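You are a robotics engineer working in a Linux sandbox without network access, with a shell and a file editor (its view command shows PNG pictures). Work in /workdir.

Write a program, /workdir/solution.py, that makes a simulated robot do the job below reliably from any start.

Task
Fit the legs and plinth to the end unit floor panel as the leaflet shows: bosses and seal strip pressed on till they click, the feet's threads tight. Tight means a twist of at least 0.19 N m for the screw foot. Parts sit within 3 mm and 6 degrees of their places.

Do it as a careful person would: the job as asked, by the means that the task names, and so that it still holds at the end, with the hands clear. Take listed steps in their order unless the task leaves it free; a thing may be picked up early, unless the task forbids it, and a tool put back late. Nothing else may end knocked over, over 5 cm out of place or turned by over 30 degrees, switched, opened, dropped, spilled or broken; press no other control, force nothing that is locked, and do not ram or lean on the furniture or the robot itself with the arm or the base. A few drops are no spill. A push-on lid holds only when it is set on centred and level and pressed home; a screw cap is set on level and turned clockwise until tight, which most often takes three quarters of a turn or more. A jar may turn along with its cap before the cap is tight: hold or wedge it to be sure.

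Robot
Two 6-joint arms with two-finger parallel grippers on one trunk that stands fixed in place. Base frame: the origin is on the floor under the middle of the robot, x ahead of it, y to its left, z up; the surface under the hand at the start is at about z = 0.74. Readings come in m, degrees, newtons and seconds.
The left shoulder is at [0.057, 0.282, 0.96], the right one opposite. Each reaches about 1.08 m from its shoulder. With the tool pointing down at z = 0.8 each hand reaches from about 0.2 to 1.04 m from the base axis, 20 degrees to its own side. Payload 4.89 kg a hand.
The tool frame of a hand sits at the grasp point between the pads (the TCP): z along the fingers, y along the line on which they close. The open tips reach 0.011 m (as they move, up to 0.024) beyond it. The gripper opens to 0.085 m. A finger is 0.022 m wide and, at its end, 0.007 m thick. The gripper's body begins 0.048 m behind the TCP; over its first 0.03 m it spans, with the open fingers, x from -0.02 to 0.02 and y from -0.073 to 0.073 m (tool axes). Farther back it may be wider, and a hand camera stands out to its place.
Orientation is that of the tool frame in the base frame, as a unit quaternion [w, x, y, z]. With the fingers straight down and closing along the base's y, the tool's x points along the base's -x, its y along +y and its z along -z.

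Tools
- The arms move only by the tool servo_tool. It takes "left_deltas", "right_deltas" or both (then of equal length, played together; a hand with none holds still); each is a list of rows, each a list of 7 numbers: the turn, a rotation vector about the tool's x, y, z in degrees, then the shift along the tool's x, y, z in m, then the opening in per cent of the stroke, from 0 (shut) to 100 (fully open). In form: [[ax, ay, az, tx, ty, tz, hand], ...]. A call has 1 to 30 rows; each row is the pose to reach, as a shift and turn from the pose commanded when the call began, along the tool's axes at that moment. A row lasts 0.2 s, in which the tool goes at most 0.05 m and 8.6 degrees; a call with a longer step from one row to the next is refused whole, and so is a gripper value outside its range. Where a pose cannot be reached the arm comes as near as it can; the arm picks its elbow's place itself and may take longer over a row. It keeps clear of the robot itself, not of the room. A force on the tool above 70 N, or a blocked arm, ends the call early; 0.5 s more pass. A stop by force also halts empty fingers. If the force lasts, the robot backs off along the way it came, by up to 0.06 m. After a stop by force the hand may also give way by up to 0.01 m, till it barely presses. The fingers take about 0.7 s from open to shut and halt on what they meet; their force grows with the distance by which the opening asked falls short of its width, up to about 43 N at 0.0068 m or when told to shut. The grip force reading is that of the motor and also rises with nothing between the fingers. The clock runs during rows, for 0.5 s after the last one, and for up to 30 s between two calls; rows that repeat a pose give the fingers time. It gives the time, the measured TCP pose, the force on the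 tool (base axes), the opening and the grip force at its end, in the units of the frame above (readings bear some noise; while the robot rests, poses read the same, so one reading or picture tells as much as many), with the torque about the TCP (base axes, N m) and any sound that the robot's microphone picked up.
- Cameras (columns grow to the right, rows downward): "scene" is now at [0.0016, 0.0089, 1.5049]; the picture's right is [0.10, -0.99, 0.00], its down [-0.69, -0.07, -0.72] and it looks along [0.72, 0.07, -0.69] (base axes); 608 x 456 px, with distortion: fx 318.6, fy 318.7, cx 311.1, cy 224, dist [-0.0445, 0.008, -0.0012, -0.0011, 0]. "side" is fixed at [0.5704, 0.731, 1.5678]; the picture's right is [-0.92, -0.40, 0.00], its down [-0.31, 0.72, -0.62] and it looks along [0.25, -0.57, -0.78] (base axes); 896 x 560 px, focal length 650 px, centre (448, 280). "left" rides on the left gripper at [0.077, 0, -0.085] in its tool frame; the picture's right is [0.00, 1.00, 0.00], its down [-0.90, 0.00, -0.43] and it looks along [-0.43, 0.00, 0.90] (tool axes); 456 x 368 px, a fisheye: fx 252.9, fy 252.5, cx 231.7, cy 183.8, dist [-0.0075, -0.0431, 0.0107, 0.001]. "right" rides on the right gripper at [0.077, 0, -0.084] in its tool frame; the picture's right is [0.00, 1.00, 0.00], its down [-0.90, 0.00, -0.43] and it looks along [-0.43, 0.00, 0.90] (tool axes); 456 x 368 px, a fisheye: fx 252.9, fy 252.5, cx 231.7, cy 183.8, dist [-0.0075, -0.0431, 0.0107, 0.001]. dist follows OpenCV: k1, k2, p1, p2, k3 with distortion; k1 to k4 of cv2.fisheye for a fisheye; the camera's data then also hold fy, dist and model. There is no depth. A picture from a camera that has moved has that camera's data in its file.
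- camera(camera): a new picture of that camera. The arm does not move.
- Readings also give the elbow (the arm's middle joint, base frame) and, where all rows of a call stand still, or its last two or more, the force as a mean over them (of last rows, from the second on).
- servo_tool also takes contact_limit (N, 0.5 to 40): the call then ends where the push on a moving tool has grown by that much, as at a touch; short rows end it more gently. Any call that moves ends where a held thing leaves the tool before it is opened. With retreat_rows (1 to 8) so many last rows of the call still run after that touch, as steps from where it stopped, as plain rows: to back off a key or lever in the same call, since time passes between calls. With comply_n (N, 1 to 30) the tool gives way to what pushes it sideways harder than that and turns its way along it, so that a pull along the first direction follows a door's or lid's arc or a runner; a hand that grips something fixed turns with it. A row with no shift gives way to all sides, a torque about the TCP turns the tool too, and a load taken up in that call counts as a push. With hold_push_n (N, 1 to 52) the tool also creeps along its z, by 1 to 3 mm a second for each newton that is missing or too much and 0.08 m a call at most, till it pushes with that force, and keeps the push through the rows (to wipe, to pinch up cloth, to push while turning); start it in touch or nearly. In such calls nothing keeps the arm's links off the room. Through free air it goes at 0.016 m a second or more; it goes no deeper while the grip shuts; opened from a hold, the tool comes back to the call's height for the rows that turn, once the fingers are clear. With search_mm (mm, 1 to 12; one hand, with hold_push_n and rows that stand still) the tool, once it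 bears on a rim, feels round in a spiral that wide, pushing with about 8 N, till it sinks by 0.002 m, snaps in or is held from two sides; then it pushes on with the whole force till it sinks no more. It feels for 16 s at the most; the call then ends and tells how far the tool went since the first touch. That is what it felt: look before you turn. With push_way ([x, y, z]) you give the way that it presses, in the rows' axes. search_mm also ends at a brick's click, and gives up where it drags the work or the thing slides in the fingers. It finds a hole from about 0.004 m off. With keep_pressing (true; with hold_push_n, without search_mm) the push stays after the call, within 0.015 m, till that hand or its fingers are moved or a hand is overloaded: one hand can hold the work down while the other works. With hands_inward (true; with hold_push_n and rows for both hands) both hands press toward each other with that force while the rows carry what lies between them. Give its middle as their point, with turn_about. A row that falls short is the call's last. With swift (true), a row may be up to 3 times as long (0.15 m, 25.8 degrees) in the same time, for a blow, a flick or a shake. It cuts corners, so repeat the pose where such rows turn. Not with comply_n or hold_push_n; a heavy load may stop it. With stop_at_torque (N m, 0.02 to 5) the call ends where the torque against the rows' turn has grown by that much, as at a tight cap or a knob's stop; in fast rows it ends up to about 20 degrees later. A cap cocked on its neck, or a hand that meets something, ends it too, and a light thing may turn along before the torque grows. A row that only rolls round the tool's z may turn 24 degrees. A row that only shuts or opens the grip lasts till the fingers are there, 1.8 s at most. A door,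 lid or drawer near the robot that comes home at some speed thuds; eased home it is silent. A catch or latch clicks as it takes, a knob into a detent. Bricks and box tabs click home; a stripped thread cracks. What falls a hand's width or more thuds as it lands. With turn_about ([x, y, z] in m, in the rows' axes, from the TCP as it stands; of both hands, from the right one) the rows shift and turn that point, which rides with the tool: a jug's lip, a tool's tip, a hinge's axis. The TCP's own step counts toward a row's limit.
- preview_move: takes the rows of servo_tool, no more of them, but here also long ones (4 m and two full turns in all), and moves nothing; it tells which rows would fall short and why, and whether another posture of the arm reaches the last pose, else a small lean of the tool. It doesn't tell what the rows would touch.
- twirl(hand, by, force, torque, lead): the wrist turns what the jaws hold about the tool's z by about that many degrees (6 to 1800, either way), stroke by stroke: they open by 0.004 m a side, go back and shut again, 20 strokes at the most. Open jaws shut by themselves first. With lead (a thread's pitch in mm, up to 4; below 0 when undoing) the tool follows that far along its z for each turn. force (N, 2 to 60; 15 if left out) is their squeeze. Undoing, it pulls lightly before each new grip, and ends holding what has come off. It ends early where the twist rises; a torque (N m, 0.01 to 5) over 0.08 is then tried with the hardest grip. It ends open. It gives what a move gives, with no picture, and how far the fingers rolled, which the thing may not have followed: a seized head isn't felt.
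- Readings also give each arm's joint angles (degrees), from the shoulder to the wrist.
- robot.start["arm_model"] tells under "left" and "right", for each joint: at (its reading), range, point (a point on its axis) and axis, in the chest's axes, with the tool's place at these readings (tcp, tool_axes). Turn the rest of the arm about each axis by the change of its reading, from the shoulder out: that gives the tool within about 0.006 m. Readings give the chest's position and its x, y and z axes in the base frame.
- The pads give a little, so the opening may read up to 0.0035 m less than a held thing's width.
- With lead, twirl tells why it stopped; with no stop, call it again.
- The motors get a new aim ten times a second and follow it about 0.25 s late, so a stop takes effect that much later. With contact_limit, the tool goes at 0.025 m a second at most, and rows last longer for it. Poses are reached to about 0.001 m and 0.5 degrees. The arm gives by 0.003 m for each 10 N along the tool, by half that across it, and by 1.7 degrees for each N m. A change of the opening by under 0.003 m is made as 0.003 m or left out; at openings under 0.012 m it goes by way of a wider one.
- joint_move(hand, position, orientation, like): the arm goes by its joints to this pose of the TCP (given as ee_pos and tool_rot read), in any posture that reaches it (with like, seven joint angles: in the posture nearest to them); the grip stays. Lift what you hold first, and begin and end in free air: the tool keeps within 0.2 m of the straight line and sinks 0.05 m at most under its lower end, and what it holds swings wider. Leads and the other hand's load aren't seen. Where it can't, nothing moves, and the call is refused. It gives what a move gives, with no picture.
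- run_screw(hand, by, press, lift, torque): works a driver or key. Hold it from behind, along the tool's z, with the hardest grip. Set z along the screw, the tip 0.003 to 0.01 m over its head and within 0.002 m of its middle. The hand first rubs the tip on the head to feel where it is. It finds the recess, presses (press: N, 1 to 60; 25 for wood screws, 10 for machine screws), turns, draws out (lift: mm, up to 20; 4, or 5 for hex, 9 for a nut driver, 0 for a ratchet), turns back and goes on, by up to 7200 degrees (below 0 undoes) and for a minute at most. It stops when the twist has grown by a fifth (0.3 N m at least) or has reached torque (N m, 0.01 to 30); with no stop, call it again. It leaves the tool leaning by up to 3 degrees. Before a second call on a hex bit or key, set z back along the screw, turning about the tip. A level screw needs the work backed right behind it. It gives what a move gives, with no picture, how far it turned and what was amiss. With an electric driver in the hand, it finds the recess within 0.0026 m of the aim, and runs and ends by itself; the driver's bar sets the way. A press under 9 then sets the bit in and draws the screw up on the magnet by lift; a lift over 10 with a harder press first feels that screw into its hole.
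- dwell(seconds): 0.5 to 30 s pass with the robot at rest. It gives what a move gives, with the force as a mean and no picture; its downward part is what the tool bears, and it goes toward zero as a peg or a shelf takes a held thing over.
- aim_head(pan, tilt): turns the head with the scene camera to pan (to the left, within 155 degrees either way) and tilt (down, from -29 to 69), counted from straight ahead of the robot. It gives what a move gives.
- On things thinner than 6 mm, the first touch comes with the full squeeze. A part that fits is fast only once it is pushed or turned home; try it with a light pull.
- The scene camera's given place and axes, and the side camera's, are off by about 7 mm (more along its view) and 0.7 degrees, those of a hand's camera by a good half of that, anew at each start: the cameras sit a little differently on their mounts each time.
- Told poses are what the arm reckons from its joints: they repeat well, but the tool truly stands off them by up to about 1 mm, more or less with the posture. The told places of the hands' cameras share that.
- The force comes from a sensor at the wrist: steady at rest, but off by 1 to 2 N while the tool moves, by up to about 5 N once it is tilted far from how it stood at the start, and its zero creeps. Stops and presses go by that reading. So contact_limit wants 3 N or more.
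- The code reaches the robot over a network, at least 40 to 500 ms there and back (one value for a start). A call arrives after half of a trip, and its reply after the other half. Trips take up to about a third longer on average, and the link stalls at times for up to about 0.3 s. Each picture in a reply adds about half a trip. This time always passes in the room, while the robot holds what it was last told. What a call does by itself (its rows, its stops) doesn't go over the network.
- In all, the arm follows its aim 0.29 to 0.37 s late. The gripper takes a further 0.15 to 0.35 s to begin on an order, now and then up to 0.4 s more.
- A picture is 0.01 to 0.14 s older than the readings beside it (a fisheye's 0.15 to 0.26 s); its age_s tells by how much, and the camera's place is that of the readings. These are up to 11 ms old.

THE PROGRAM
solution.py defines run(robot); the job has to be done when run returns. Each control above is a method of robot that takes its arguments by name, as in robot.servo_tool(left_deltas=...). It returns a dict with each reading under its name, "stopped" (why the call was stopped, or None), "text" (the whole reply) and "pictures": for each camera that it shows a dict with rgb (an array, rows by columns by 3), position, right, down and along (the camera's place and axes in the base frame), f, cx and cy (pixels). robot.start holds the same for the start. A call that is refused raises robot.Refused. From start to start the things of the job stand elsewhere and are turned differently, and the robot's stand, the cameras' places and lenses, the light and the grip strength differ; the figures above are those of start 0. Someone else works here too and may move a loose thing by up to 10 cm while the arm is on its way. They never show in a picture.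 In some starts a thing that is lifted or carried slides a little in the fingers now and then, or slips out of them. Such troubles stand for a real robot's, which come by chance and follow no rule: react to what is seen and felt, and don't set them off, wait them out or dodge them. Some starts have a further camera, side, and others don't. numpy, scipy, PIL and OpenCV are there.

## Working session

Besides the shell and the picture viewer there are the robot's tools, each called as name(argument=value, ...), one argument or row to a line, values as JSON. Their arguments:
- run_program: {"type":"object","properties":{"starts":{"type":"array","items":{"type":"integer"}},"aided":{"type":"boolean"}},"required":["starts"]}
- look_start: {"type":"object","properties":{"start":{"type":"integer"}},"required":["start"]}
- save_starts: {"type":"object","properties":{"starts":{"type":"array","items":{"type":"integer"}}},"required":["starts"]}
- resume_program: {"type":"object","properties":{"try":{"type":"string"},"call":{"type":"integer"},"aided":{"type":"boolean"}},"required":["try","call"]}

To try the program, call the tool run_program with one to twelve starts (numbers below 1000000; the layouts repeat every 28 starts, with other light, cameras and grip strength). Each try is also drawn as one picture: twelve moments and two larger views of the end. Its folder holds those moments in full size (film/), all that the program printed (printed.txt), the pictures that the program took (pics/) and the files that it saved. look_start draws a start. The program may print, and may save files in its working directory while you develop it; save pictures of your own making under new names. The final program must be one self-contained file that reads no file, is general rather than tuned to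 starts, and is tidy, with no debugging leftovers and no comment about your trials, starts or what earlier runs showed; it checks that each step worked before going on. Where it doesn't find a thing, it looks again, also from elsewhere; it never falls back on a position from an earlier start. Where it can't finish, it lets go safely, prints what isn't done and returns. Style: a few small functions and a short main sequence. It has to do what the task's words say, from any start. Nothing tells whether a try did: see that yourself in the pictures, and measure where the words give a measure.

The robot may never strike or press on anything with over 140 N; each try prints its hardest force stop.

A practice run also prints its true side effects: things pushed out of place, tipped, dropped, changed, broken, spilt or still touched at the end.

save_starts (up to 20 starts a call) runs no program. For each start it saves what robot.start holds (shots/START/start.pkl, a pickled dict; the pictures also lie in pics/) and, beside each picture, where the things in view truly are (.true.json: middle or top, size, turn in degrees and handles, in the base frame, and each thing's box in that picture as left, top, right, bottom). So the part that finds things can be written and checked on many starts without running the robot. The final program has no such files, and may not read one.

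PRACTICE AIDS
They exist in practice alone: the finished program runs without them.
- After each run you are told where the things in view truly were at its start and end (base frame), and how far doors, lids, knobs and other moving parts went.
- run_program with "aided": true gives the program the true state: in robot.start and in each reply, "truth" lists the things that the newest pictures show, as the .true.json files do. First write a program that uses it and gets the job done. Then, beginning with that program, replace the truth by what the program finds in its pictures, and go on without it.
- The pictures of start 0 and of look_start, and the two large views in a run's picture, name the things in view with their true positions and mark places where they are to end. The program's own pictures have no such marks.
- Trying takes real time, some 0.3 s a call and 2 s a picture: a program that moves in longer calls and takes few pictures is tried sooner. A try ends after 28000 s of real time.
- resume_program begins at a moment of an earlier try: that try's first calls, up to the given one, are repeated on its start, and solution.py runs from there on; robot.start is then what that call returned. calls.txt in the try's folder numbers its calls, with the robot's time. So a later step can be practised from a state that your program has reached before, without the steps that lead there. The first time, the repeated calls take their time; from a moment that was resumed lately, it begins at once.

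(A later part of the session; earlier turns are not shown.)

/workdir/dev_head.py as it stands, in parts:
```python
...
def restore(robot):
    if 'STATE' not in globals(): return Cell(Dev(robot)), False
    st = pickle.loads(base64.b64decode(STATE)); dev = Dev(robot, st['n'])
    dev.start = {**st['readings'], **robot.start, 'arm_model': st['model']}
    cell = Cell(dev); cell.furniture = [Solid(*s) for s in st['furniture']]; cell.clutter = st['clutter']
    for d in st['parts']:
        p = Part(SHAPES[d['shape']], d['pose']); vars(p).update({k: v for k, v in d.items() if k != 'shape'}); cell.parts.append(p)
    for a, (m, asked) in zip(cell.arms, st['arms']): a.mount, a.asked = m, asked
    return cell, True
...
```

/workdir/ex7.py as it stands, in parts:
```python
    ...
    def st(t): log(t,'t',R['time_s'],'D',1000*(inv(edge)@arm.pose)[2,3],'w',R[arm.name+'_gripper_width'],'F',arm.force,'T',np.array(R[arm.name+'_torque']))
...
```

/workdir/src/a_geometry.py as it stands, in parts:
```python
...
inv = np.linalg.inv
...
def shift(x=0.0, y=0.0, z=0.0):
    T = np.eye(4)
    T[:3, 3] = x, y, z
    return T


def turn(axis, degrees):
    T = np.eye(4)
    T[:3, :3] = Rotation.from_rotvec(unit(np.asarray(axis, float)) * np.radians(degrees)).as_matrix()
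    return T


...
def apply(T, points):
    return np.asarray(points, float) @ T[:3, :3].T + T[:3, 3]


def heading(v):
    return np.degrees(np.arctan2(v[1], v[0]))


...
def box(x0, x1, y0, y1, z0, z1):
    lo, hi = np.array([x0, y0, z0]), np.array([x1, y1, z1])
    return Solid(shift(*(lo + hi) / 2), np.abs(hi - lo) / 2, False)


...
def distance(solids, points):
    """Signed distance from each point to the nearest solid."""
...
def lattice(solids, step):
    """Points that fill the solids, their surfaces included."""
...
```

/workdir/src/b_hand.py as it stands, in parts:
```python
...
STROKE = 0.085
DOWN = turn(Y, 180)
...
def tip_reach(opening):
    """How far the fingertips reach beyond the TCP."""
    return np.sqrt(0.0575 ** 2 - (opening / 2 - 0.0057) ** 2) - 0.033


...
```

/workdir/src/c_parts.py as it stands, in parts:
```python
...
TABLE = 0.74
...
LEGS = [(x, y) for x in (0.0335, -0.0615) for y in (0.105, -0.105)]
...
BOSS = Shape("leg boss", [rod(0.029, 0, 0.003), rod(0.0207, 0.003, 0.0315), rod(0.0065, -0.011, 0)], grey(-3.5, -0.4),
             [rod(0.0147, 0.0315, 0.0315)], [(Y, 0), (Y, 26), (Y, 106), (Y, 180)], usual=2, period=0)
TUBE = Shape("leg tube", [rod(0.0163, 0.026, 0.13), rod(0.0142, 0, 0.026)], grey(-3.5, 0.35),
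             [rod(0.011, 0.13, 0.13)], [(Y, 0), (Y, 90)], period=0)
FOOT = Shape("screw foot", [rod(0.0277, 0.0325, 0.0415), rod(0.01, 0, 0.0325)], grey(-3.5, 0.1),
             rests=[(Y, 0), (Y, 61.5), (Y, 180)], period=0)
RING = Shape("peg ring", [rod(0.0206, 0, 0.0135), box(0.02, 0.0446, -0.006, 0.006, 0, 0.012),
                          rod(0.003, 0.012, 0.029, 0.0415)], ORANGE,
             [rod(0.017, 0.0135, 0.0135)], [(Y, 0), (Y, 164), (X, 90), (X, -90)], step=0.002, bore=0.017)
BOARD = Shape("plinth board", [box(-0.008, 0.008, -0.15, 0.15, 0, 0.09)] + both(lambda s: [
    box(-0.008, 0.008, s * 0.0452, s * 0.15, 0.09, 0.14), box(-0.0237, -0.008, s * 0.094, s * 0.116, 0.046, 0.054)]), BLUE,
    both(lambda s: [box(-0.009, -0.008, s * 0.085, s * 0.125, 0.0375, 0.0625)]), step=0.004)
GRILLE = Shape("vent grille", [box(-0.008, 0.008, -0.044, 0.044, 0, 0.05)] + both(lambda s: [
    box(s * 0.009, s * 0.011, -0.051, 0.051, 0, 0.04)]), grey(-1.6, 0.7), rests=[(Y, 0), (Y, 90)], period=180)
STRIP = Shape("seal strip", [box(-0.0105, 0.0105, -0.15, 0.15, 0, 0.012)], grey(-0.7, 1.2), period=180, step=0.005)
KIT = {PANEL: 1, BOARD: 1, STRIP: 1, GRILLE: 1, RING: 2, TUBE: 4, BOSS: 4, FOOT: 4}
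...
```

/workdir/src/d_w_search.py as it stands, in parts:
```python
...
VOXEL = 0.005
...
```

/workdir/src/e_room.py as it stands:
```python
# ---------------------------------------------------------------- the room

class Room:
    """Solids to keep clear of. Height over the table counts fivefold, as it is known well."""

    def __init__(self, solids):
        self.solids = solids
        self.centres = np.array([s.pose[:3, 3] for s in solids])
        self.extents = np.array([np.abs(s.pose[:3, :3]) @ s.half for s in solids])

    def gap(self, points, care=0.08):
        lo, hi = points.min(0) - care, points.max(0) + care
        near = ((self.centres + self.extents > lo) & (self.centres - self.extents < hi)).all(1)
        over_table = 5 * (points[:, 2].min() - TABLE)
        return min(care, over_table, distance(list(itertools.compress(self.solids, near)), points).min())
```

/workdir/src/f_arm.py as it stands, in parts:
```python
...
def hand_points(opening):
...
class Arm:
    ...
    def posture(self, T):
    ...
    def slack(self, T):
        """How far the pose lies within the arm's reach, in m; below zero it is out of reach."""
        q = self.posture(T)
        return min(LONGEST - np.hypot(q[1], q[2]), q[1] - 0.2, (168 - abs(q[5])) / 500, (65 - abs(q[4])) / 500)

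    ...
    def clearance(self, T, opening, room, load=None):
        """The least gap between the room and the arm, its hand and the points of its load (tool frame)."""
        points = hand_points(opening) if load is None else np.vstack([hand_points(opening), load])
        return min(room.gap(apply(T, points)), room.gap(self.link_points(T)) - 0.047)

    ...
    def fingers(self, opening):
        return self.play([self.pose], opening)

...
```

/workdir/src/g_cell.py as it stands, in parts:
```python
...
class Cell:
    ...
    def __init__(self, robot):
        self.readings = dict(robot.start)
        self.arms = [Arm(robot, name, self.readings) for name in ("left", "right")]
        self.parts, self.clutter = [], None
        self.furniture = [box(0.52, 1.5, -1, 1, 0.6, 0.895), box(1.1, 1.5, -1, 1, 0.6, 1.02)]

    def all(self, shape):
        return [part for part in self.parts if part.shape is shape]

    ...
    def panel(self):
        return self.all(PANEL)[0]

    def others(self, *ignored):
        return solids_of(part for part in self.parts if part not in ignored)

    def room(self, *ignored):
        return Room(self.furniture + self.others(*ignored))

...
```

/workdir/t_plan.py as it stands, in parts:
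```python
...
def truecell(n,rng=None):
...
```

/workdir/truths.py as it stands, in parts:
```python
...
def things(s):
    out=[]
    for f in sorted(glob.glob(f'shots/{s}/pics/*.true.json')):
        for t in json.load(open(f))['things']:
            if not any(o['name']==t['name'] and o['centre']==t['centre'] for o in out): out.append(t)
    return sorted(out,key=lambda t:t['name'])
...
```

```bash
cd /workdir; cat off.py mock.py truths.py t_plan.py t_survey.py mont.py; ls v runs/011_start2 runs/008_start2; cat runs/011_start2/printed.txt | cut -c1-250 | head -70
```

```text
import json,glob,sys
for f in sorted(glob.glob('/workdir/src/[a-z]_*.py')): exec(compile(open(f).read(),f,'exec'))
def loadp(path):
    p=json.load(open(path.replace('.png','.json'))); p['rgb']=cv2.imread(path)[:,:,::-1].copy(); return p
def loadv(path,mount,opening=0.085):
    p=loadp(path); v=View(p,mount); v.name=path
    if p.get('model')=='fisheye': v.blockers=placed(v.told@inv(CAMERA),hand_solids(opening))
    return v
def overlay(v,items,scale=2,crop=True,gam=0.7):
    im=(255*(np.asarray(v.lens['rgb'])[:,:,::-1]/255.)**gam).astype(np.uint8)
    im=cv2.resize(im,None,fx=scale,fy=scale,interpolation=cv2.INTER_CUBIC); al=[]
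    for sh,T in items:
        _,uv,_=v.contour(sh,T); al.append(uv)
        for u in (uv+0.5)*scale-0.5: cv2.circle(im,(int(round(u[0])),int(round(u[1]))),1,(0,0,255),-1)
    al=np.vstack(al)
    if crop and len(al):
        lo=np.maximum((al.min(0)-12)*scale,0).astype(int); hi=((al.max(0)+12)*scale).astype(int); im=im[lo[1]:hi[1],lo[0]:hi[0]]
    return im
from mont import mont
def shapefit(fn,par,poses,views,pspread,mounts=None,reaches=(6,4,3,2,2,2),step=0.002,fixed=(),mspread=(0.004,)*3+(0.5,)*3):
    """offline: fit shape parameters, several poses and (optionally) camera mounts"""
    names=[k for k in par if k not in fixed]; hs=list(mounts or [])
    sp=np.r_[[0.003]*len(names),np.tile(pspread,len(poses)),np.tile(mspread,len(hs))]; x=np.zeros(len(sp))
    def unpack(x):
        p=dict(par); p.update({k:par[k]+x[i] for i,k in enumerate(names)}); o=len(names)
        Ts=[shift(*T[:3,3])@nudge(x[o+6*i:o+6*i+6])@shift(*-T[:3,3])@T for i,T in enumerate(poses)]; o+=6*len(poses)
        return p,Ts,{h:mounts[h]@nudge(x[o+6*i:o+6*i+6]) for i,h in enumerate(hs)}
    for reach in reaches:
        p,Ts,Ms=unpack(x); sh=Shape(*fn(p),step=step); R=[];E=[];W=[]
        alt=[unpack(x+d) for d in np.diag(sp*1e-3)]; ash=[Shape(*fn(a[0])) for a in alt]
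        for v in views:
            h=v.name.split('_')[-1][:-4]
            if h in Ms: v.mount=Ms[h]
            for j,T in enumerate(Ts):
              for k,s in enumerate(sh.drawn):
                one=Shape(sh.solids,step=step); one.drawn=[s]
                pts,uv,n=v.contour(one,T)
                if len(pts)<2: continue
                e,c=v.edges(uv,n,reach); loc=apply(inv(s.pose),pts)/(s.half+1e-12); cols=[]
                for a,b in zip(alt,ash):
                    q=apply(a[1][j]@b.drawn[k].pose,loc*(b.drawn[k].half+1e-12))
                    cols.append(((v.pixels(apply(inv(v.told@a[2].get(h,v.mount)),q))-uv)*n).sum(1)*1e3)
                R.append(np.column_stack(cols));E.append(e);W.append(c)
        J,e,c=np.vstack(R),np.concatenate(E),np.concatenate(W); st=np.zeros(len(x))
        for width in (reach,0.5*reach,0.3*reach,0.3*reach):
            w=c**2/(1+((e-J@st)/width)**2)**2
            st=np.linalg.solve(J.T@(w[:,None]*J)+np.eye(len(x)),J.T@(w*e)-x/sp)
        x=x+st*sp
    p,Ts,Ms=unpack(x); print('med|e|',np.median(np.abs(e-J@st)).round(2),len(e),{k:round(float(v)*1000,1) for k,v in p.items()})
    for T in Ts: print('   ',np.round(T[:3,3],4),np.round(as_vector(T)[3:],2))
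    for h in Ms:
        print('   mount',h,np.round(as_vector(Ms[h])*[1e3,1e3,1e3,1,1,1],2))
    for v in views:
        h=v.name.split('_')[-1][:-4]
        if h in Ms: v.mount=Ms[h]
    return Shape(*fn(p)),Ts,Ms
import pickle,numpy as np
from scipy.spatial.transform import Rotation as Rot
from truths import things
class Mock:
    class Refused(Exception): pass
    def __init__(s,n):
        s.start=pickle.load(open(f'/workdir/shots/{n}/start.pkl','rb')); s.start['truth']=things(n); s.d=dict(s.start); s.calls=0
    def servo_tool(s,**k):
        s.calls+=1
        for h in('left','right'):
            rows=k.get(h+'_deltas')
            if rows is None: continue
            assert 1<=len(rows)<=30
            r=np.array([[0]*7]+rows); R=Rot.from_rotvec(r[:,:3],degrees=True)
            assert np.linalg.norm(np.diff(r[:,3:6],axis=0),axis=1).max()<=0.05,np.linalg.norm(np.diff(r[:,3:6],axis=0),axis=1).max()
            assert np.degrees((R[:-1].inv()*R[1:]).magnitude()).max()<=8.6,np.degrees((R[:-1].inv()*R[1:]).magnitude()).max()
            R0=Rot.from_quat(np.roll(s.d[h+'_tool_rot'],-1))
            s.d[h+'_ee_pos']=list(np.array(s.d[h+'_ee_pos'])+R0.apply(r[-1,3:6])); s.d[h+'_tool_rot']=list(np.roll((R0*R[-1]).as_quat(),1))
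            s.d[h+'_gripper_width']=r[-1,6]*0.00085; s.d['time_s']=round(s.d['time_s']+0.2*len(rows)+0.8,1)
        return dict(s.d)
    def camera(s,camera): return dict(s.d)
import json,glob,pickle,sys
def things(s):
    out=[]
    for f in sorted(glob.glob(f'shots/{s}/pics/*.true.json')):
        for t in json.load(open(f))['things']:
            if not any(o['name']==t['name'] and o['centre']==t['centre'] for o in out): out.append(t)
    return sorted(out,key=lambda t:t['name'])
if __name__=='__main__':
  for s in sys.argv[1:]:
    d=pickle.load(open(f'shots/{s}/start.pkl','rb'))
    print('START',s,d['left_ee_pos'],d['right_ee_pos'],d['chest position'],d['head pan, tilt'],list(d['pictures']))
    for t in things(s): print('   ',t['name'],t['centre'],t['size'],t['yaw'],t['tilt'],t['foot_top_z'],{k:v for k,v in t.items() if k not in('name','centre','size','yaw','tilt','foot_top_z','box')} or '')
from off import *
from mock import Mock
import time
NAMES={'end unit floor panel':PANEL,'leg boss':BOSS,'leg tube':TUBE,'screw foot':FOOT,'plinth peg ring':RING,'notched plinth board':BOARD,'plinth vent grille':GRILLE}
def truecell(n,rng=None):
    r=Mock(n); cell=Cell(r); rng=rng or np.random.default_rng(n)
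    for t in r.start['truth']:
        sh=NAMES[t['name']]; R=turn(Z,t['yaw']+90)@turn(Y,t['tilt']); c=(sh.points.min(0)+sh.points.max(0))/2
        cell.parts.append(Part(sh,shift(*t['centre'])@R@shift(*-c)))
    cell.parts.append(Part(STRIP,shift(cell.panel.pose[0,3]-0.155,cell.panel.pose[1,3],TABLE)))
    B=cell.all(BOARD)[0].pose; cell.furniture=furniture(B)
    cell.parts.append(Part(FOOT,shift(0.906,B[1,3]-0.247,TABLE)))
    if any(overlap(cell.parts[-1],p) for p in cell.parts[:-1]): cell.parts[-1].pose=shift(0.965,B[1,3]-0.13,TABLE)
    return cell
def lean(m): return round(np.degrees(np.arctan2(m.grip.pose[:3,2]@unit(np.cross(m.grip.pose[:3,1],-Z)),-m.grip.pose[2,2])))
if __name__=='__main__':
  for n in map(int,sys.argv[1:]):
    cell=truecell(n); out=[]; t0=time.time()
    for sh in (BOSS,TUBE,RING,BOARD,GRILLE,STRIP,FOOT):
        o=[]
        S=[cell.panel.pose@s for s in seats(sh)]
        for s in sorted(S,key=lambda s:-np.linalg.norm(s[:2,3]-cell.arms[sh in(RING,FOOT)].shoulder[:2])):
            loose=[p for p in cell.all(sh) if not p.fitted]
            m=best_move(cell,loose,[shift(z=0.08)@s if sh is RING else s])
            p=m.part if m else loose[0]; p.pose=s; p.fitted=True
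            o.append(f'{m.arm.name[0]}{lean(m)}:{m.cost:.1f}' if m else 'XXX')
        out.append(sh.name.split()[-1]+' '+' '.join(o))
    print(n,' | '.join(out),round(time.time()-t0),flush=True)
from off import *
from truths import things
import time
NAMES={'end unit floor panel':PANEL,'leg boss':BOSS,'leg tube':TUBE,'screw foot':FOOT,'plinth peg ring':RING,'notched plinth board':BOARD,'plinth vent grille':GRILLE}
def report(parts,st):
    T=things(st)
    for sh in KIT:
        out=[]
        for q in parts:
            if q.shape is not sh: continue
            p=q.pose; m=apply(p,(sh.points.min(0)+sh.points.max(0))/2); tr=sorted([(np.linalg.norm(np.array(t['centre'])[:2]-m[:2]),t['yaw'],t['tilt']) for t in T if NAMES[t['name']] is sh] or [(1,0,0)])[0]
            out.append(f'{q.score:.2f} '+(f'e{tr[0]*1000:.1f}'+(f' y{wrap(heading(p[:3,0])-tr[1]-90):.0f}' if sh.period else f' t{tilt(p):.0f}/{tr[2]}' if tr[2] or tilt(p)>3 else '') if tr[0]<.03 else f'({m[0]:.3f},{m[1]:.3f})'))
        print('  ',sh.name,' | '.join(out),'MISSING' if len(out)<KIT[sh] else '')
if __name__=='__main__':
  for d in sys.argv[1:]:
    st=int(d.split('start')[1])%28; t0=time.time()
    V={h:[loadv(f,np.eye(4)) for f in sorted(glob.glob(d+f'/pics/*_{h}.png'))[1:6]] for h in('left','right')}
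    vol=Volume(V['left'][:1]+V['right'][:1],(0.6,-0.3),(1.0,0.4))
    parts=discover(vol,{PANEL:1},[]); print(d)
    for h in V:
        M,P,s=calibrate(V[h],parts[0].pose); print(h,(as_vector(M)*[1e3,1e3,1e3,1,1,1]).round(2),as_vector(P).round(4),round(s,2))
        for v in V[h]: v.mount=M
    parts[0].pose=settle(PANEL,P,V['left']+V['right'])[0]
    vol=Volume(V['left']+V['right'],(0.595,P[1,3]-0.5),(1.03,P[1,3]+0.44))
    for g in ([BOARD],[TUBE,FOOT,BOSS,RING],[STRIP,GRILLE]): parts+=discover(vol,{s:KIT[s] for s in g},parts)
    report(parts,st); print(round(time.time()-t0,1))
import sys,cv2,numpy as np,glob
def mont(files,out,cols=3,scale=1.5,flip=True,crop=None):
    ims=[]
    for f in files:
        im=cv2.imread(f) if isinstance(f,str) else f
        if crop: im=im[crop[1]:crop[3],crop[0]:crop[2]]
        if flip: im=im[::-1,::-1]
        im=cv2.resize(np.ascontiguousarray(im),None,fx=scale,fy=scale,interpolation=cv2.INTER_CUBIC)
        if isinstance(f,str): cv2.putText(im,f.split('/')[-1][:-4],(5,18),0,0.6,(0,255,255),2)
        ims.append(im)
    h=max(i.shape[0] for i in ims); w=max(i.shape[1] for i in ims)
    ims=[cv2.copyMakeBorder(i,0,h-i.shape[0],0,w-i.shape[1],0) for i in ims]
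    while len(ims)%cols: ims.append(ims[0]*0)
    cv2.imwrite(out,np.vstack([np.hstack(ims[i:i+cols]) for i in range(0,len(ims),cols)]))
if __name__=='__main__':
    d=sys.argv[1]; fs=[]
    for n in sys.argv[4:]: fs+=sorted(glob.glob(f'{d}/pics/{int(n):03d}_*.png'))
    mont(fs,'v/a.png',int(sys.argv[2]),abs(float(sys.argv[3])),float(sys.argv[3])>0)
runs/008_start2:
calls.txt
film
film.png
pics
printed.txt
solution.py
state_172.pkl
state_182.pkl

runs/011_start2:
calls.txt
film
film.png
pics
printed.txt
solution.py

v:
a.png
all.png
b.png
leaf0.png
side0.png
side1.png
    #174 pic right
== 0 -25 0.004 0.5861 [ 0.9851 -0.1493  0.7454]
    #175 391s servo_tool {'contact_limit': 4} stopped in row 5 (right hand): TOUCH 
in t 391.4 D 18.56 w 0.0545 F [0.  0.2 0.7] T [-0.01  0.04  0.02]
85 t 398.5 D 15.05 w 0.0617 F [ 0.7  0.1 -2. ] T [-0.01  0.02 -0.01]
up t 399.8 D 6.67 w 0.0617 F [ 0.6  0.1 -5.8] T [-0.01  0.01 -0.02]
wait t 403.8 D 6.85 w 0.0617 F [ 0.8  0.3 -5.8] T [-0.04  0.03 -0.04]
    #180 pic right
  held 0.6597 [ 0.0584  0.3208 -0.0219 -0.0834 -0.1862  0.0439]
    #185 pic right
== 0 -25 0.007 0.3327 [ 0.9848 -0.149   0.7545]
    #186 415s servo_tool {'contact_limit': 4}  
in t 414.9 D 25.71 w 0.054 F [ 1.1  0.3 -1.3] T [-0.01  0.09  0.01]
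85 t 418.4 D 17.93 w 0.0864 F [ 0.9 -1.2 -0.3] T [0.01 0.01 0.06]
up t 419.7 D 9.55 w 0.0859 F [ 1.2  0.5 -2.1] T [ 0.01  0.07 -0.02]
wait t 423.6 D 9.14 w 0.0864 F [ 1.3 -0.6 -0.4] T [-0.11  0.1  -0.08]
    #195 pic right
== 0 -42 0.0 0.3679 [ 0.9847 -0.1473  0.7542]
    #196 435s servo_tool {'contact_limit': 4} stopped in row 5 (right hand): TOUCH 
in t 434.6 D 20.33 w 0.054 F [ 1.1  0.5 -2.3] T [-0.01 -0.07 -0.04]
85 t 440.6 D 20.26 w 0.0619 F [ 0.8  0.1 -2.2] T [ 0.01 -0.08  0.04]
up t 442.0 D 14.59 w 0.0619 F [ 0.6  0.2 -7.1] T [ 0.03 -0.19 -0.03]
wait t 446.0 D 14.52 w 0.0619 F [ 0.8  0.2 -6.9] T [ 0.02 -0.16 -0.03]
    #200 pic right
  held 0.4034 [ 0.4928 -0.1399 -0.0601 -0.1046 -0.1562 -0.1336]
    #205 pic right
== 0 -42 0.004 0.3087 [ 0.9852 -0.1474  0.7621]
    #206 458s servo_tool {'contact_limit': 4}  
in t 457.7 D 25.72 w 0.0545 F [ 0.9  0.  -2.5] T [ 0.03 -0.09  0.02]
85 t 464.8 D 21.28 w 0.0869 F [ 1.5  0.3 -0.3] T [-0.02 -0.14 -0.02]
up t 466.1 D 14.56 w 0.0859 F [ 0.9  0.6 -2.6] T [ 0.   -0.1  -0.03]
wait t 470.0 D 14.63 w 0.0859 F [ 0.9  0.7 -2.7] T [ 0.03 -0.07 -0.01]
    #212 473s servo_tool {} stopped in row 1 (right hand): the held thing left the tool; the commanded pose is now the measured one 
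-0.0094 [  10.27    0.72    0.05   41.89   -6.9  -172.56]
    #216 pic right
== 180 42 0.0 0.2866 [ 0.982  -0.1479  0.7621]
    #217 487s servo_tool {'contact_limit': 4}  
in t 486.8 D 25.79 w 0.0535 F [ 1.   0.2 -2.3] T [ 0.01 -0.07  0.02]
85 t 492.7 D 24.97 w 0.0869 F [ 1.7 -0.1  0.1] T [-0.03 -0.11 -0.02]
up t 494.1 D 17.66 w 0.0864 F [ 1.9 -0.4 -0.4] T [-0.05 -0.13  0.05]
wait t 498.0 D 17.58 w 0.0859 F [1.2 0.8 0. ] T [ 0.07 -0.13 -0.1 ]
```

View /workdir/start0/pics/000_side.png

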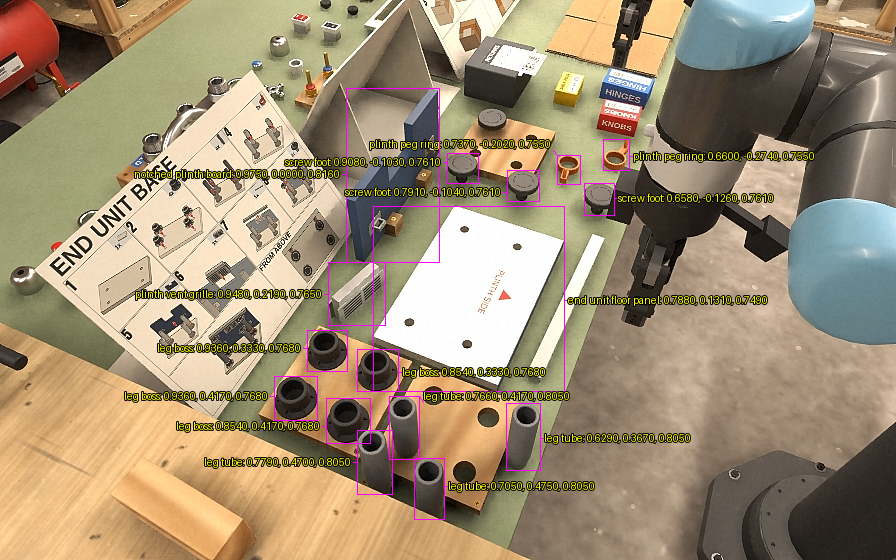

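```bash
cd /workdir; export OMP_NUM_THREADS=1; cp -r src src_v1; cat > src/h_plan.py <<'EOF'
# ---------------------------------------------------------------- choosing grips

# pose: the tool in the part's frame; width: of the part there; spare: how much wider the fingers come in
Grip = namedtuple("Grip", "pose width spare cost")
Move = namedtuple("Move", "cost arm part grip start goal")

# How far a part is lifted off its place, and how far it goes down into its seat.
LIFT = {BOSS: 0.03, TUBE: 0.04, FOOT: 0.035, RING: 0.03, BOARD: 0.035, GRILLE: 0.03, STRIP: 0.03}
ENTRY = {BOSS: 0.011, TUBE: 0.028, FOOT: 0.032, RING: 0.103, BOARD: 0.019, GRILLE: 0.05, STRIP: 0.01}
BACK_OFF = 0.055
LEANS = (0, -10, 10, -20, 20, -30, 30, -40, 40, -50, 50, 60)


def seats(shape):
    """Where the parts of a kind belong, in the panel's frame."""
    heights = {BOSS: 0, TUBE: 0.005, RING: 0.032, FOOT: 0.1025}
    if shape in heights:
        return [shift(x, y, heights[shape]) for x, y in LEGS[:KIT[shape]]]
    return [shift(0.0915, 0, {BOARD: 0, GRILLE: 0.09, STRIP: 0.13}[shape])]


def pinches(width, low, top, leans=LEANS, spare=0.018, at=np.eye(4), cost=0.0):
    """Grips across y that reach down to the height low; what the pads cover below top is centred on the z axis."""
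    tip = tip_reach(width)
    for lean in leans:
        tool = DOWN @ turn(Y, lean)
        pad = apply(tool, lattice([box(-0.011, 0.011, 0, 0, tip - 0.037, tip)], 0.002))
        rise = low - pad[:, 2].min()
        pose = at @ shift(-pad[pad[:, 2] + rise < top, 0].mean(), 0, rise) @ tool
        yield Grip(pose, width, spare, cost + (lean / 30) ** 2 + 0.3 * (lean > 0))


def grips(shape):
    if shape is BOSS:
        return [*pinches(0.0414, 0.008, 0.0315, LEANS[:-1])]
    if shape is TUBE:
        return [*pinches(0.0326, 0.1, 0.13)]
    if shape is FOOT:
        return [*pinches(0.0554, 0.028, 0.0415)]
    if shape is RING:
        return [grip for way in (0, 15, -15, 30, -30, 45, -45) for half in (0, 180)
                for grip in pinches(0.0412, 0.0015, 0.0135, LEANS, 0.014, turn(Z, way + half), abs(way) / 100)]
    if shape is GRILLE:
        return [*pinches(0.022, 0.02, 0.04, at=turn(Z, 90))]
    if shape is STRIP:
        return [grip for y in (0, 0.03, -0.03, 0.06, -0.06)
                for grip in pinches(0.021, 0.0015, 0.012, LEANS[:-3], at=shift(y=y) @ turn(Z, 90), cost=abs(y) * 15)]
    # The board is held from inside its notch, by opening the fingers.
    return [Grip(shift(-0.006, 0, 0.14) @ turn(Z, half) @ DOWN @ turn(Y, sign * lean) @ shift(z=0.018), 0.062, -0.008,
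                 lean / 30 + half / 100) for half, sign in ((0, -1), (180, 1)) for lean in range(20, 50, 5)]


def alike(shape, pose):
    """The poses that look and fit the same."""
    return [pose @ turn(Z, way) for way in range(0, 360, shape.period or 15)]


def takes(part):
    """(cost, pose): how a part may be taken. The light grille tips over a little to suit the fingers."""
    about = shift(z=0.03)
    tips = (0, 8, -8, 15, -15) if part.shape is GRILLE else (0,)
    return [(abs(tip) / 5, pose @ about @ turn(Y, tip) @ inv(about)) for pose in alike(part.shape, part.pose) for tip in tips]


def leaves(shape, goal):
    """(cost, pose): where a part may be let go. A ring slides down the last of its tube by itself."""
    heights = (0, 0.02, 0.03, 0.04, 0.05) if shape is RING else (0,)
    return [(40 * height, shift(z=height) @ pose) for pose in alike(shape, goal) for height in heights]


def stance(arm, grip, poses, top, room, limit):
    """The cheapest (cost, pose) at which the arm can take or leave a part, and raise it to the height top."""
    ranked = []
    for cost, pose in poses:
        tool = pose @ grip.pose
        stops = [tool, shift(z=top - pose[2, 3]) @ tool, tool @ shift(z=-BACK_OFF)]
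        slack = min(arm.slack(T) for T in stops)
        if slack > 0.002:
            q = arm.posture(tool)
            ranked.append((cost + 0.5 * (q[5] / 180) ** 2 + (q[4] / 90) ** 2 + 30 * max(0, 0.02 - slack), pose, stops))
    best, opening = (limit, None), min(grip.width + grip.spare, STROKE)
    for cost, pose, stops in sorted(ranked, key=lambda entry: entry[0]):
        gap = 1.0
        for T in stops:
            if gap > 0.002 and cost + 200 * max(0, 0.012 - gap) < best[0]:
                gap = min(gap, arm.clearance(T, opening, room))
        cost += 200 * max(0, 0.012 - gap)
        if gap > 0.002 and cost < best[0]:
            cost += room.crowding(apply(stops[0], hand_points(opening)))
            best = (cost, pose) if cost < best[0] else best
    return best


def best_move(cell, parts, goals, entry, limit=20.0):
    """The cheapest way to bring one of the parts to one of the goals (cost, pose) with a single grip, or None."""
    shape, best = parts[0].shape, None
    top = min(pose[2, 3] for _, pose in goals) + entry + 0.012
    for grip, arm, part in itertools.product(sorted(grips(shape), key=lambda g: g.cost), cell.arms, parts):
        room = cell.room(part)
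        first, start = stance(arm, grip, takes(part), part.pose[2, 3] + LIFT[shape], room, limit - grip.cost)
        if start is not None:
            last, goal = stance(arm, grip, goals, top, room, limit - grip.cost - first)
            if goal is not None:
                limit = grip.cost + first + last
                best = Move(limit, arm, part, grip, start, goal)
    return best


def best_reach(cell, part, options):
    """The cheapest way to grip a fitted part where it is."""
    best, limit = None, 20.0
    for grip, arm in itertools.product(sorted(options, key=lambda g: g.cost), cell.arms):
        poses = [(0, pose) for pose in alike(part.shape, part.pose)]
        cost, pose = stance(arm, grip, poses, part.pose[2, 3], cell.room(part), limit - grip.cost)
        if pose is not None:
            limit = grip.cost + cost
            best = Move(limit, arm, part, grip, pose, pose)
    return best


def peg_grips():
    return [grip for way in (0, 20, -20, 40, -40) for half in (0, 180)
            for grip in pinches(0.006, 0.018, 0.03, LEANS[:7], 0.02, shift(0.044) @ turn(Z, way + half), abs(way) / 60)]


def stopover(shape):
    """A place on the panel, between the legs, where a part can wait for a better grip."""
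    return shift(-0.014 if shape is STRIP else -0.065, 0, -shape.points[:, 2].min())


EOF
python3 - <<'EOF'
import re
p='/workdir/src/e_room.py'
open(p,'w').write('''# ---------------------------------------------------------------- the room

class Room:
    """Solids to keep clear of, and clutter: points that may be taken up by other things.
    Height over the table counts fivefold, as it is known well."""

    def __init__(self, solids, clutter):
        self.solids, self.clutter = solids, clutter
        self.centres = np.array([s.pose[:3, 3] for s in solids])
        self.extents = np.array([np.abs(s.pose[:3, :3]) @ s.half for s in solids])

    def gap(self, points, care=0.08):
        lo, hi = points.min(0) - care, points.max(0) + care
        near = ((self.centres + self.extents > lo) & (self.centres - self.extents < hi)).all(1)
        over_table = 5 * (points[:, 2].min() - TABLE)
        return min(care, over_table, distance(list(itertools.compress(self.solids, near)), points).min())

    def crowding(self, points):
        """A cost for the points that lie in clutter."""
        return np.sqrt(np.isfinite(self.clutter.query(points, distance_upper_bound=VOXEL)[0]).sum())


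''')
p='/workdir/src/g_cell.py'; s=open(p).read()
s=s.replace("self.parts, self.clutter = [], None","self.parts, self.clutter, self.hold = [], cKDTree(np.zeros((1, 3))), None")
s=s.replace("return Room(self.furniture + self.others(*ignored))","return Room(self.furniture + self.others(*ignored), self.clutter)")
open(p,'w').write(s)
p='/workdir/src/f_arm.py'; s=open(p).read()
s=s.replace("(168 - abs(q[5])) / 500","(173 - abs(q[5])) / 500")
open(p,'w').write(s)
p='/workdir/dev_head.py'; s=open(p).read()
s=s.replace("; cell.clutter = st['clutter']","; cell.clutter = st['clutter'] or cell.clutter")
open(p,'w').write(s)
p='/workdir/t_plan.py'; s=open(p).read()
s=s[:s.index("if __name__")]+'''def fmt(m): return f'{m.arm.name[0]}{lean(m)}:{m.cost:.1f}' if m else 'XXX'
def direct(cell,p,s): return best_move(cell,[p],leaves(p.shape,s),ENTRY[p.shape])
if __name__=='__main__':
  for n in map(int,sys.argv[1:]):
    cell=truecell(n); out=[]; t0=time.time(); P=cell.panel.pose
    for sh in (BOSS,TUBE):
        for p,s in zip(cell.all(sh),seats(sh)): p.pose=P@s; p.fitted=True
    for s in seats(RING):
        loose=[p for p in cell.all(RING) if not p.fitted]
        m=best_move(cell,loose,leaves(RING,P@s),ENTRY[RING]); p=m.part if m else loose[0]; p.pose=P@s; p.fitted=True
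        out.append('ring '+fmt(m)+(' h%.0f'%(1000*(m.goal-p.pose)[2,3]) if m else '')+' peg '+fmt(best_reach(cell,p,peg_grips())))
    B=cell.all(BOARD)[0]; B0=B.pose; B1=P@seats(BOARD)[0]
    for sh in (GRILLE,STRIP):
        p=cell.all(sh)[0]; B.pose=B1; m=direct(cell,p,P@seats(sh)[0]); B.pose=B0; o=sh.name.split()[-1]+' '+fmt(m)
        if not m or m.cost>4:
            m=best_move(cell,[p],[(abs(a)/30,T@turn(Z,a)) for a in ((0,15,-15,30,-30) if sh is GRILLE else (0,)) for T in alike(sh,P@stopover(sh))],0.02); o+=' park '+fmt(m)
            if m:
                p.pose=m.goal; B.pose=B1; o+=' then '+fmt(direct(cell,p,P@seats(sh)[0])); B.pose=B0
        out.append(o)
    out.append('board '+fmt(direct(cell,B,B1)))
    print(n,np.round(P[:2,3],2),' | '.join(out),round(time.time()-t0),flush=True)
'''
open(p,'w').write(s)
EOF
(python3 t_plan.py $(seq 0 2 27) > /tmp/p0.txt 2>&1 & python3 t_plan.py $(seq 1 2 27) > /tmp/p1.txt 2>&1; wait); sort -n /tmp/p0.txt /tmp/p1.txt
```

```text
0 [0.79 0.13] ring r0:3.0 h40 peg l-10:0.1 | ring l-10:3.0 h40 peg l-10:0.1 | grille l-10:0.9 | strip XXX park l0:2.0 then l0:2.0 | board l35:3.9 13
1 [0.78 0.03] ring r-20:3.3 h40 peg l0:0.9 | ring r0:3.4 h40 peg r0:0.9 | grille l-20:4.8 park l10:1.3 then l10:1.5 | strip l-20:0.7 | board r-25:0.9 10
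2 [ 0.8  -0.05] ring r-10:3.3 h40 peg l0:1.2 | ring r0:3.4 h40 peg r0:0.9 | grille XXX park l10:4.3 then XXX | strip r-20:0.9 | board r-20:0.7 10
3 [0.79 0.08] ring l0:3.4 h40 peg l10:0.7 | ring r0:3.3 h40 peg XXX | grille l-10:2.4 | strip l-10:0.4 | board l-35:2.8 9
4 [0.8  0.15] ring l0:3.2 h40 peg l10:0.7 | ring l0:3.3 h40 peg l0:1.3 | grille l-30:5.0 park l0:2.8 then l-10:0.3 | strip l-10:0.4 | board l-30:1.1 9
5 [0.79 0.01] ring l0:3.4 h40 peg l0:0.9 | ring r0:3.2 h40 peg r0:0.9 | grille l-30:6.2 park l10:4.0 then XXX | strip r-20:0.9 | board r-25:0.9 10
6 [0.79 0.06] ring l0:3.2 h40 peg l0:0.9 | ring r0:2.9 h40 peg r0:1.0 | grille l-30:4.8 park l-20:1.6 then l-10:0.6 | strip l-10:0.8 | board r-30:1.2 9
7 [0.8  0.17] ring r0:3.2 h40 peg l-10:0.1 | ring l-10:3.7 h40 peg l-10:0.1 | grille l-20:1.0 | strip XXX park l0:2.0 then l0:2.0 | board l30:3.4 7
8 [0.81 0.17] ring l0:2.9 h40 peg l0:0.9 | ring l0:2.9 h40 peg l0:1.3 | grille XXX park l-20:2.1 then l-10:0.4 | strip l-10:0.6 | board l-30:1.5 11
9 [0.8  0.06] ring l0:3.0 h40 peg l0:0.9 | ring r0:3.0 h40 peg r0:1.1 | grille XXX park l10:3.0 then XXX | strip l-30:1.7 | board r-30:1.2 11
10 [0.82 0.13] ring l0:3.0 h40 peg l0:0.9 | ring r-10:3.3 h40 peg XXX | grille l-30:3.4 | strip l-20:1.1 | board l-30:2.1 9
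11 [0.81 0.06] ring l0:2.9 h40 peg l0:0.9 | ring r0:2.9 h40 peg r0:1.3 | grille XXX park l-20:1.8 then l-30:4.4 | strip l-30:2.3 | board r-30:1.2 10
12 [0.81 0.17] ring l0:3.2 h40 peg l0:0.9 | ring l0:3.2 h40 peg l0:1.3 | grille XXX park l-10:1.3 then l-10:0.4 | strip l-10:0.6 | board l-30:1.9 9
13 [0.8  0.11] ring l0:3.0 h40 peg l0:0.9 | ring r0:3.1 h40 peg XXX | grille l40:3.1 | strip l-10:0.5 | board l-35:2.9 11
14 [ 0.8  -0.05] ring r-10:3.1 h40 peg l0:1.2 | ring r0:4.6 h40 peg r0:0.9 | grille XXX park l10:2.8 then XXX | strip r-20:0.9 | board r-20:0.7 6
15 [ 0.81 -0.02] ring r-20:3.5 h30 peg XXX | ring r0:3.2 h40 peg r0:0.9 | grille XXX park l-20:3.6 then r-20:1.1 | strip r-20:0.9 | board r-20:0.7 8
16 [0.8  0.07] ring r-30:3.8 h30 peg l0:0.9 | ring r0:2.9 h40 peg XXX | grille l-20:2.9 | strip l-20:0.8 | board r-30:1.6 6
17 [0.8  0.02] ring r20:4.0 h30 peg l0:0.9 | ring r0:3.4 h40 peg r0:1.0 | grille l-30:4.6 park l-20:3.4 then l-20:1.1 | strip l-20:1.2 | board r-25:0.9 8
18 [0.8  0.04] ring l0:3.1 h40 peg l0:0.9 | ring r0:3.0 h40 peg r0:0.9 | grille l40:3.1 | strip l-20:1.0 | board r-30:1.2 9
19 [0.8  0.16] ring l0:3.4 h40 peg l10:0.6 | ring r-10:3.3 h40 peg l0:1.2 | grille l-20:2.3 | strip l-10:0.4 | board l-30:1.1 8
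20 [0.8  0.02] ring l-20:3.3 h40 peg l0:0.9 | ring r0:3.0 h40 peg r0:1.1 | grille XXX park l10:4.0 then XXX | strip l-20:1.2 | board r-25:0.9 8
21 [0.82 0.11] ring l0:3.0 h40 peg l0:0.9 | ring r-10:3.5 h40 peg XXX | grille XXX park l-10:2.0 then l-20:0.7 | strip l-20:0.9 | board r40:4.1 8
22 [0.84 0.08] ring l0:3.2 h40 peg r-10:0.1 | ring l0:3.4 h40 peg l-10:0.1 | grille XXX park XXX | strip XXX park l0:1.9 then l0:2.0 | board XXX 11
23 [0.79 0.05] ring l0:3.4 h40 peg l0:0.9 | ring r0:3.1 h40 peg r0:1.0 | grille XXX park XXX | strip l-20:0.7 | board r-30:1.2 6
24 [0.82 0.02] ring l0:2.9 h40 peg l0:1.0 | ring r0:2.9 h40 peg r0:1.2 | grille XXX park l-20:4.7 then l-30:4.8 | strip l-20:2.1 | board r-25:0.9 8
25 [0.8  0.06] ring l0:2.9 h40 peg l0:0.9 | ring r0:3.3 h40 peg XXX | grille l-30:5.1 park l-20:1.6 then l-20:0.6 | strip l-20:0.8 | board r-30:2.4 9
26 [0.8  0.05] ring l0:3.3 h40 peg l0:0.9 | ring r0:2.9 h40 peg r0:1.2 | grille l-30:1.8 | strip l-20:0.9 | board r-30:1.2 7
27 [0.8  0.07] ring l0:3.3 h40 peg l0:0.9 | ring r0:3.2 h40 peg r0:1.4 | grille XXX park l-10:1.4 then l-20:0.7 | strip l-20:0.8 | board r-30:1.2 8
```

```bash
cd /workdir; export OMP_NUM_THREADS=1; cat > t_x.py <<'EOF'
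from t_plan import *
np.set_printoptions(suppress=True,precision=3,linewidth=200)
for n in range(28):
    cell=truecell(n); g=cell.all(GRILLE)[0]; B=cell.all(BOARD)[0]
    print(n,'panel',cell.panel.pose[:2,3],round(heading(cell.panel.pose[:3,0])),'board',B.pose[:2,3],'grille',g.pose[:2,3],round(heading(g.pose[:3,0])), 'rel y',round(g.pose[1,3]-B.pose[1,3],3))
cell=truecell(22); P=cell.panel.pose; B=cell.all(BOARD)[0]
for sh in (BOSS,TUBE,RING):
    for p,s in zip(cell.all(sh),seats(sh)): p.pose=P@s
for arm in cell.arms:
  for g in grips(BOARD):
    a=B.pose@g.pose; b=P@seats(BOARD)[0]@g.pose
    print(arm.name,round(g.cost,2),'pick',round(arm.slack(shift(z=.035)@a),3),arm.posture(a)[3:].round(),round(arm.clearance(a,.054,cell.room(B)),3),'place',round(arm.slack(shift(z=.03)@b),3),arm.posture(b)[3:].round(),round(arm.clearance(b,.054,cell.room(B)),3))
EOF
python3 t_x.py
```

```text
0 panel [0.788 0.131] 179 board [0.983 0.   ] grille [0.948 0.219] -15 rel y 0.219
1 panel [0.785 0.031] 2 board [ 0.983 -0.1  ] grille [0.953 0.125] 45 rel y 0.225
2 panel [ 0.8  -0.05] 0 board [ 0.983 -0.15 ] grille [0.969 0.069] -20 rel y 0.219
3 panel [0.79  0.081] 2 board [0.983 0.   ] grille [0.955 0.242] 142 rel y 0.242
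4 panel [0.8  0.15] 0 board [0.983 0.05 ] grille [0.978 0.272] 177 rel y 0.222
5 panel [0.789 0.008] -2 board [ 0.983 -0.1  ] grille [0.98  0.117] -7 rel y 0.217
6 panel [0.788 0.061] -1 board [ 0.983 -0.05 ] grille [0.969 0.175] 24 rel y 0.225
7 panel [0.805 0.168] 179 board [0.983 0.05 ] grille [0.976 0.277] 9 rel y 0.227
8 panel [0.809 0.169] -3 board [0.983 0.05 ] grille [0.966 0.271] 0 rel y 0.221
9 panel [0.805 0.065] -7 board [ 0.983 -0.05 ] grille [0.958 0.179] -8 rel y 0.229
10 panel [0.818 0.129] -3 board [0.983 0.05 ] grille [0.963 0.286] 9 rel y 0.236
11 panel [0.808 0.06 ] -4 board [ 0.983 -0.05 ] grille [0.965 0.173] 12 rel y 0.223
12 panel [0.81  0.167] -2 board [0.983 0.05 ] grille [0.961 0.28 ] -163 rel y 0.23
13 panel [0.796 0.113] -2 board [0.983 0.   ] grille [0.991 0.237] 6 rel y 0.237
14 panel [ 0.8  -0.05] 0 board [ 0.983 -0.15 ] grille [0.942 0.082] -13 rel y 0.232
15 panel [ 0.807 -0.022] -5 board [ 0.983 -0.15 ] grille [0.97  0.079] 3 rel y 0.229
16 panel [0.804 0.07 ] 0 board [ 0.983 -0.05 ] grille [1.001 0.314] 179 rel y 0.364
17 panel [0.801 0.015] 2 board [ 0.983 -0.1  ] grille [0.992 0.139] 13 rel y 0.239
18 panel [0.796 0.039] -2 board [ 0.983 -0.05 ] grille [0.965 0.167] -1 rel y 0.217
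19 panel [0.798 0.157] -1 board [0.983 0.05 ] grille [0.979 0.274] 10 rel y 0.224
20 panel [0.805 0.025] 0 board [ 0.983 -0.1  ] grille [0.982 0.121] -8 rel y 0.221
21 panel [0.815 0.112] 1 board [0.983 0.   ] grille [0.953 0.227] 2 rel y 0.227
22 panel [0.835 0.077] 179 board [ 0.983 -0.05 ] grille [0.97  0.169] -179 rel y 0.219
23 panel [0.793 0.053] -1 board [ 0.983 -0.05 ] grille [ 0.931 -0.096] -4 rel y -0.046
24 panel [0.815 0.023] -2 board [ 0.983 -0.1  ] grille [0.973 0.127] -9 rel y 0.227
25 panel [0.803 0.06 ] 6 board [ 0.983 -0.05 ] grille [0.958 0.169] -169 rel y 0.219
26 panel [0.8  0.05] 0 board [ 0.983 -0.05 ] grille [0.987 0.169] -169 rel y 0.219
27 panel [0.796 0.07 ] 0 board [ 0.983 -0.05 ] grille [0.953 0.18 ] 19 rel y 0.23
left 0.67 pick -0.059 [ 19.   7. -20.] 0.02 place 0.012 [-19.  -5. 167.] 0.033
left 0.83 pick -0.044 [ 23.   9. -20.] 0.013 place 0.011 [-24.  -6. 168.] 0.033
left 1.0 pick -0.03 [ 28.  11. -19.] 0.009 place 0.008 [-29.  -7. 168.] 0.033
left 1.17 pick -0.018 [ 33.  13. -19.] 0.006 place -0.01 [-34.  -7. 169.] 0.033
left 1.33 pick -0.008 [ 38.  14. -18.] 0.002 place -0.028 [-39.  -8. 170.] 0.032
left 1.5 pick 0.001 [ 43.  16. -17.] -0.001 place -0.046 [-44.  -9. 171.] 0.029
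left 2.47 pick -0.059 [ 19.   7. 160.] 0.025 place 0.047 [-19.  -5. -13.] 0.033
left 2.63 pick -0.044 [ 23.   9. 160.] 0.024 place 0.027 [-24.  -6. -12.] 0.033
left 2.8 pick -0.03 [ 28.  11. 161.] 0.017 place 0.008 [-29.  -7. -12.] 0.033
left 2.97 pick -0.018 [ 33.  13. 161.] 0.009 place -0.01 [-34.  -7. -11.] 0.033
left 3.13 pick -0.008 [ 38.  14. 162.] 0.002 place -0.028 [-39.  -8. -10.] 0.032
left 3.3 pick 0.001 [ 43.  16. 163.] -0.006 place -0.046 [-44.  -9.  -9.] 0.029
right 0.67 pick -0.015 [19. -5. 14.] 0.02 place -0.024 [ -18.    8. -156.] 0.033
right 0.83 pick 0.001 [24. -7. 14.] 0.013 place -0.042 [ -23.   10. -157.] 0.033
right 1.0 pick 0.016 [29. -8. 14.] 0.009 place -0.059 [ -28.   12. -158.] 0.033
right 1.17 pick 0.028 [34. -9. 13.] 0.006 place -0.076 [ -33.   14. -160.] 0.033
right 1.33 pick 0.039 [ 39. -11.  13.] 0.002 place -0.093 [ -38.   15. -161.] 0.032
right 1.5 pick 0.048 [ 44. -12.  12.] -0.001 place -0.109 [ -43.   16. -163.] 0.029
right 2.47 pick -0.015 [  19.   -5. -166.] 0.025 place -0.024 [-18.   8.  24.] 0.033
right 2.63 pick 0.001 [  24.   -7. -166.] 0.024 place -0.042 [-23.  10.  23.] 0.033
right 2.8 pick 0.014 [  29.   -8. -166.] 0.017 place -0.059 [-28.  12.  22.] 0.033
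right 2.97 pick 0.013 [  34.   -9. -167.] 0.009 place -0.076 [-33.  14.  20.] 0.033
right 3.13 pick 0.012 [  39.  -11. -167.] 0.002 place -0.093 [-38.  15.  19.] 0.032
right 3.3 pick 0.01 [  44.  -12. -168.] -0.006 place -0.109 [-43.  16.  17.] 0.029
```

```bash
cd /workdir; ls shots/23/pics shots/22/pics; python3 - <<'EOF'
import cv2,numpy as np,glob
ims=[]
for n in (22,23):
    im=cv2.imread(glob.glob(f'shots/{n}/pics/*scene.png')[0]); ims.append(cv2.resize(im[60:260,150:450],None,fx=2.6,fy=2.6,interpolation=cv2.INTER_CUBIC))
cv2.imwrite('v/a.png',np.hstack(ims))
EOF
```

```text
shots/22/pics:
000_left.json
000_left.png
000_left.true.json
000_right.json
000_right.png
000_right.true.json
000_scene.json
000_scene.png
000_scene.true.json
000_side.json
000_side.png
000_side.true.json

shots/23/pics:
000_left.json
000_left.png
000_left.true.json
000_right.json
000_right.png
000_right.true.json
000_scene.json
000_scene.png
000_scene.true.json
000_side.json
000_side.png
000_side.true.json
```

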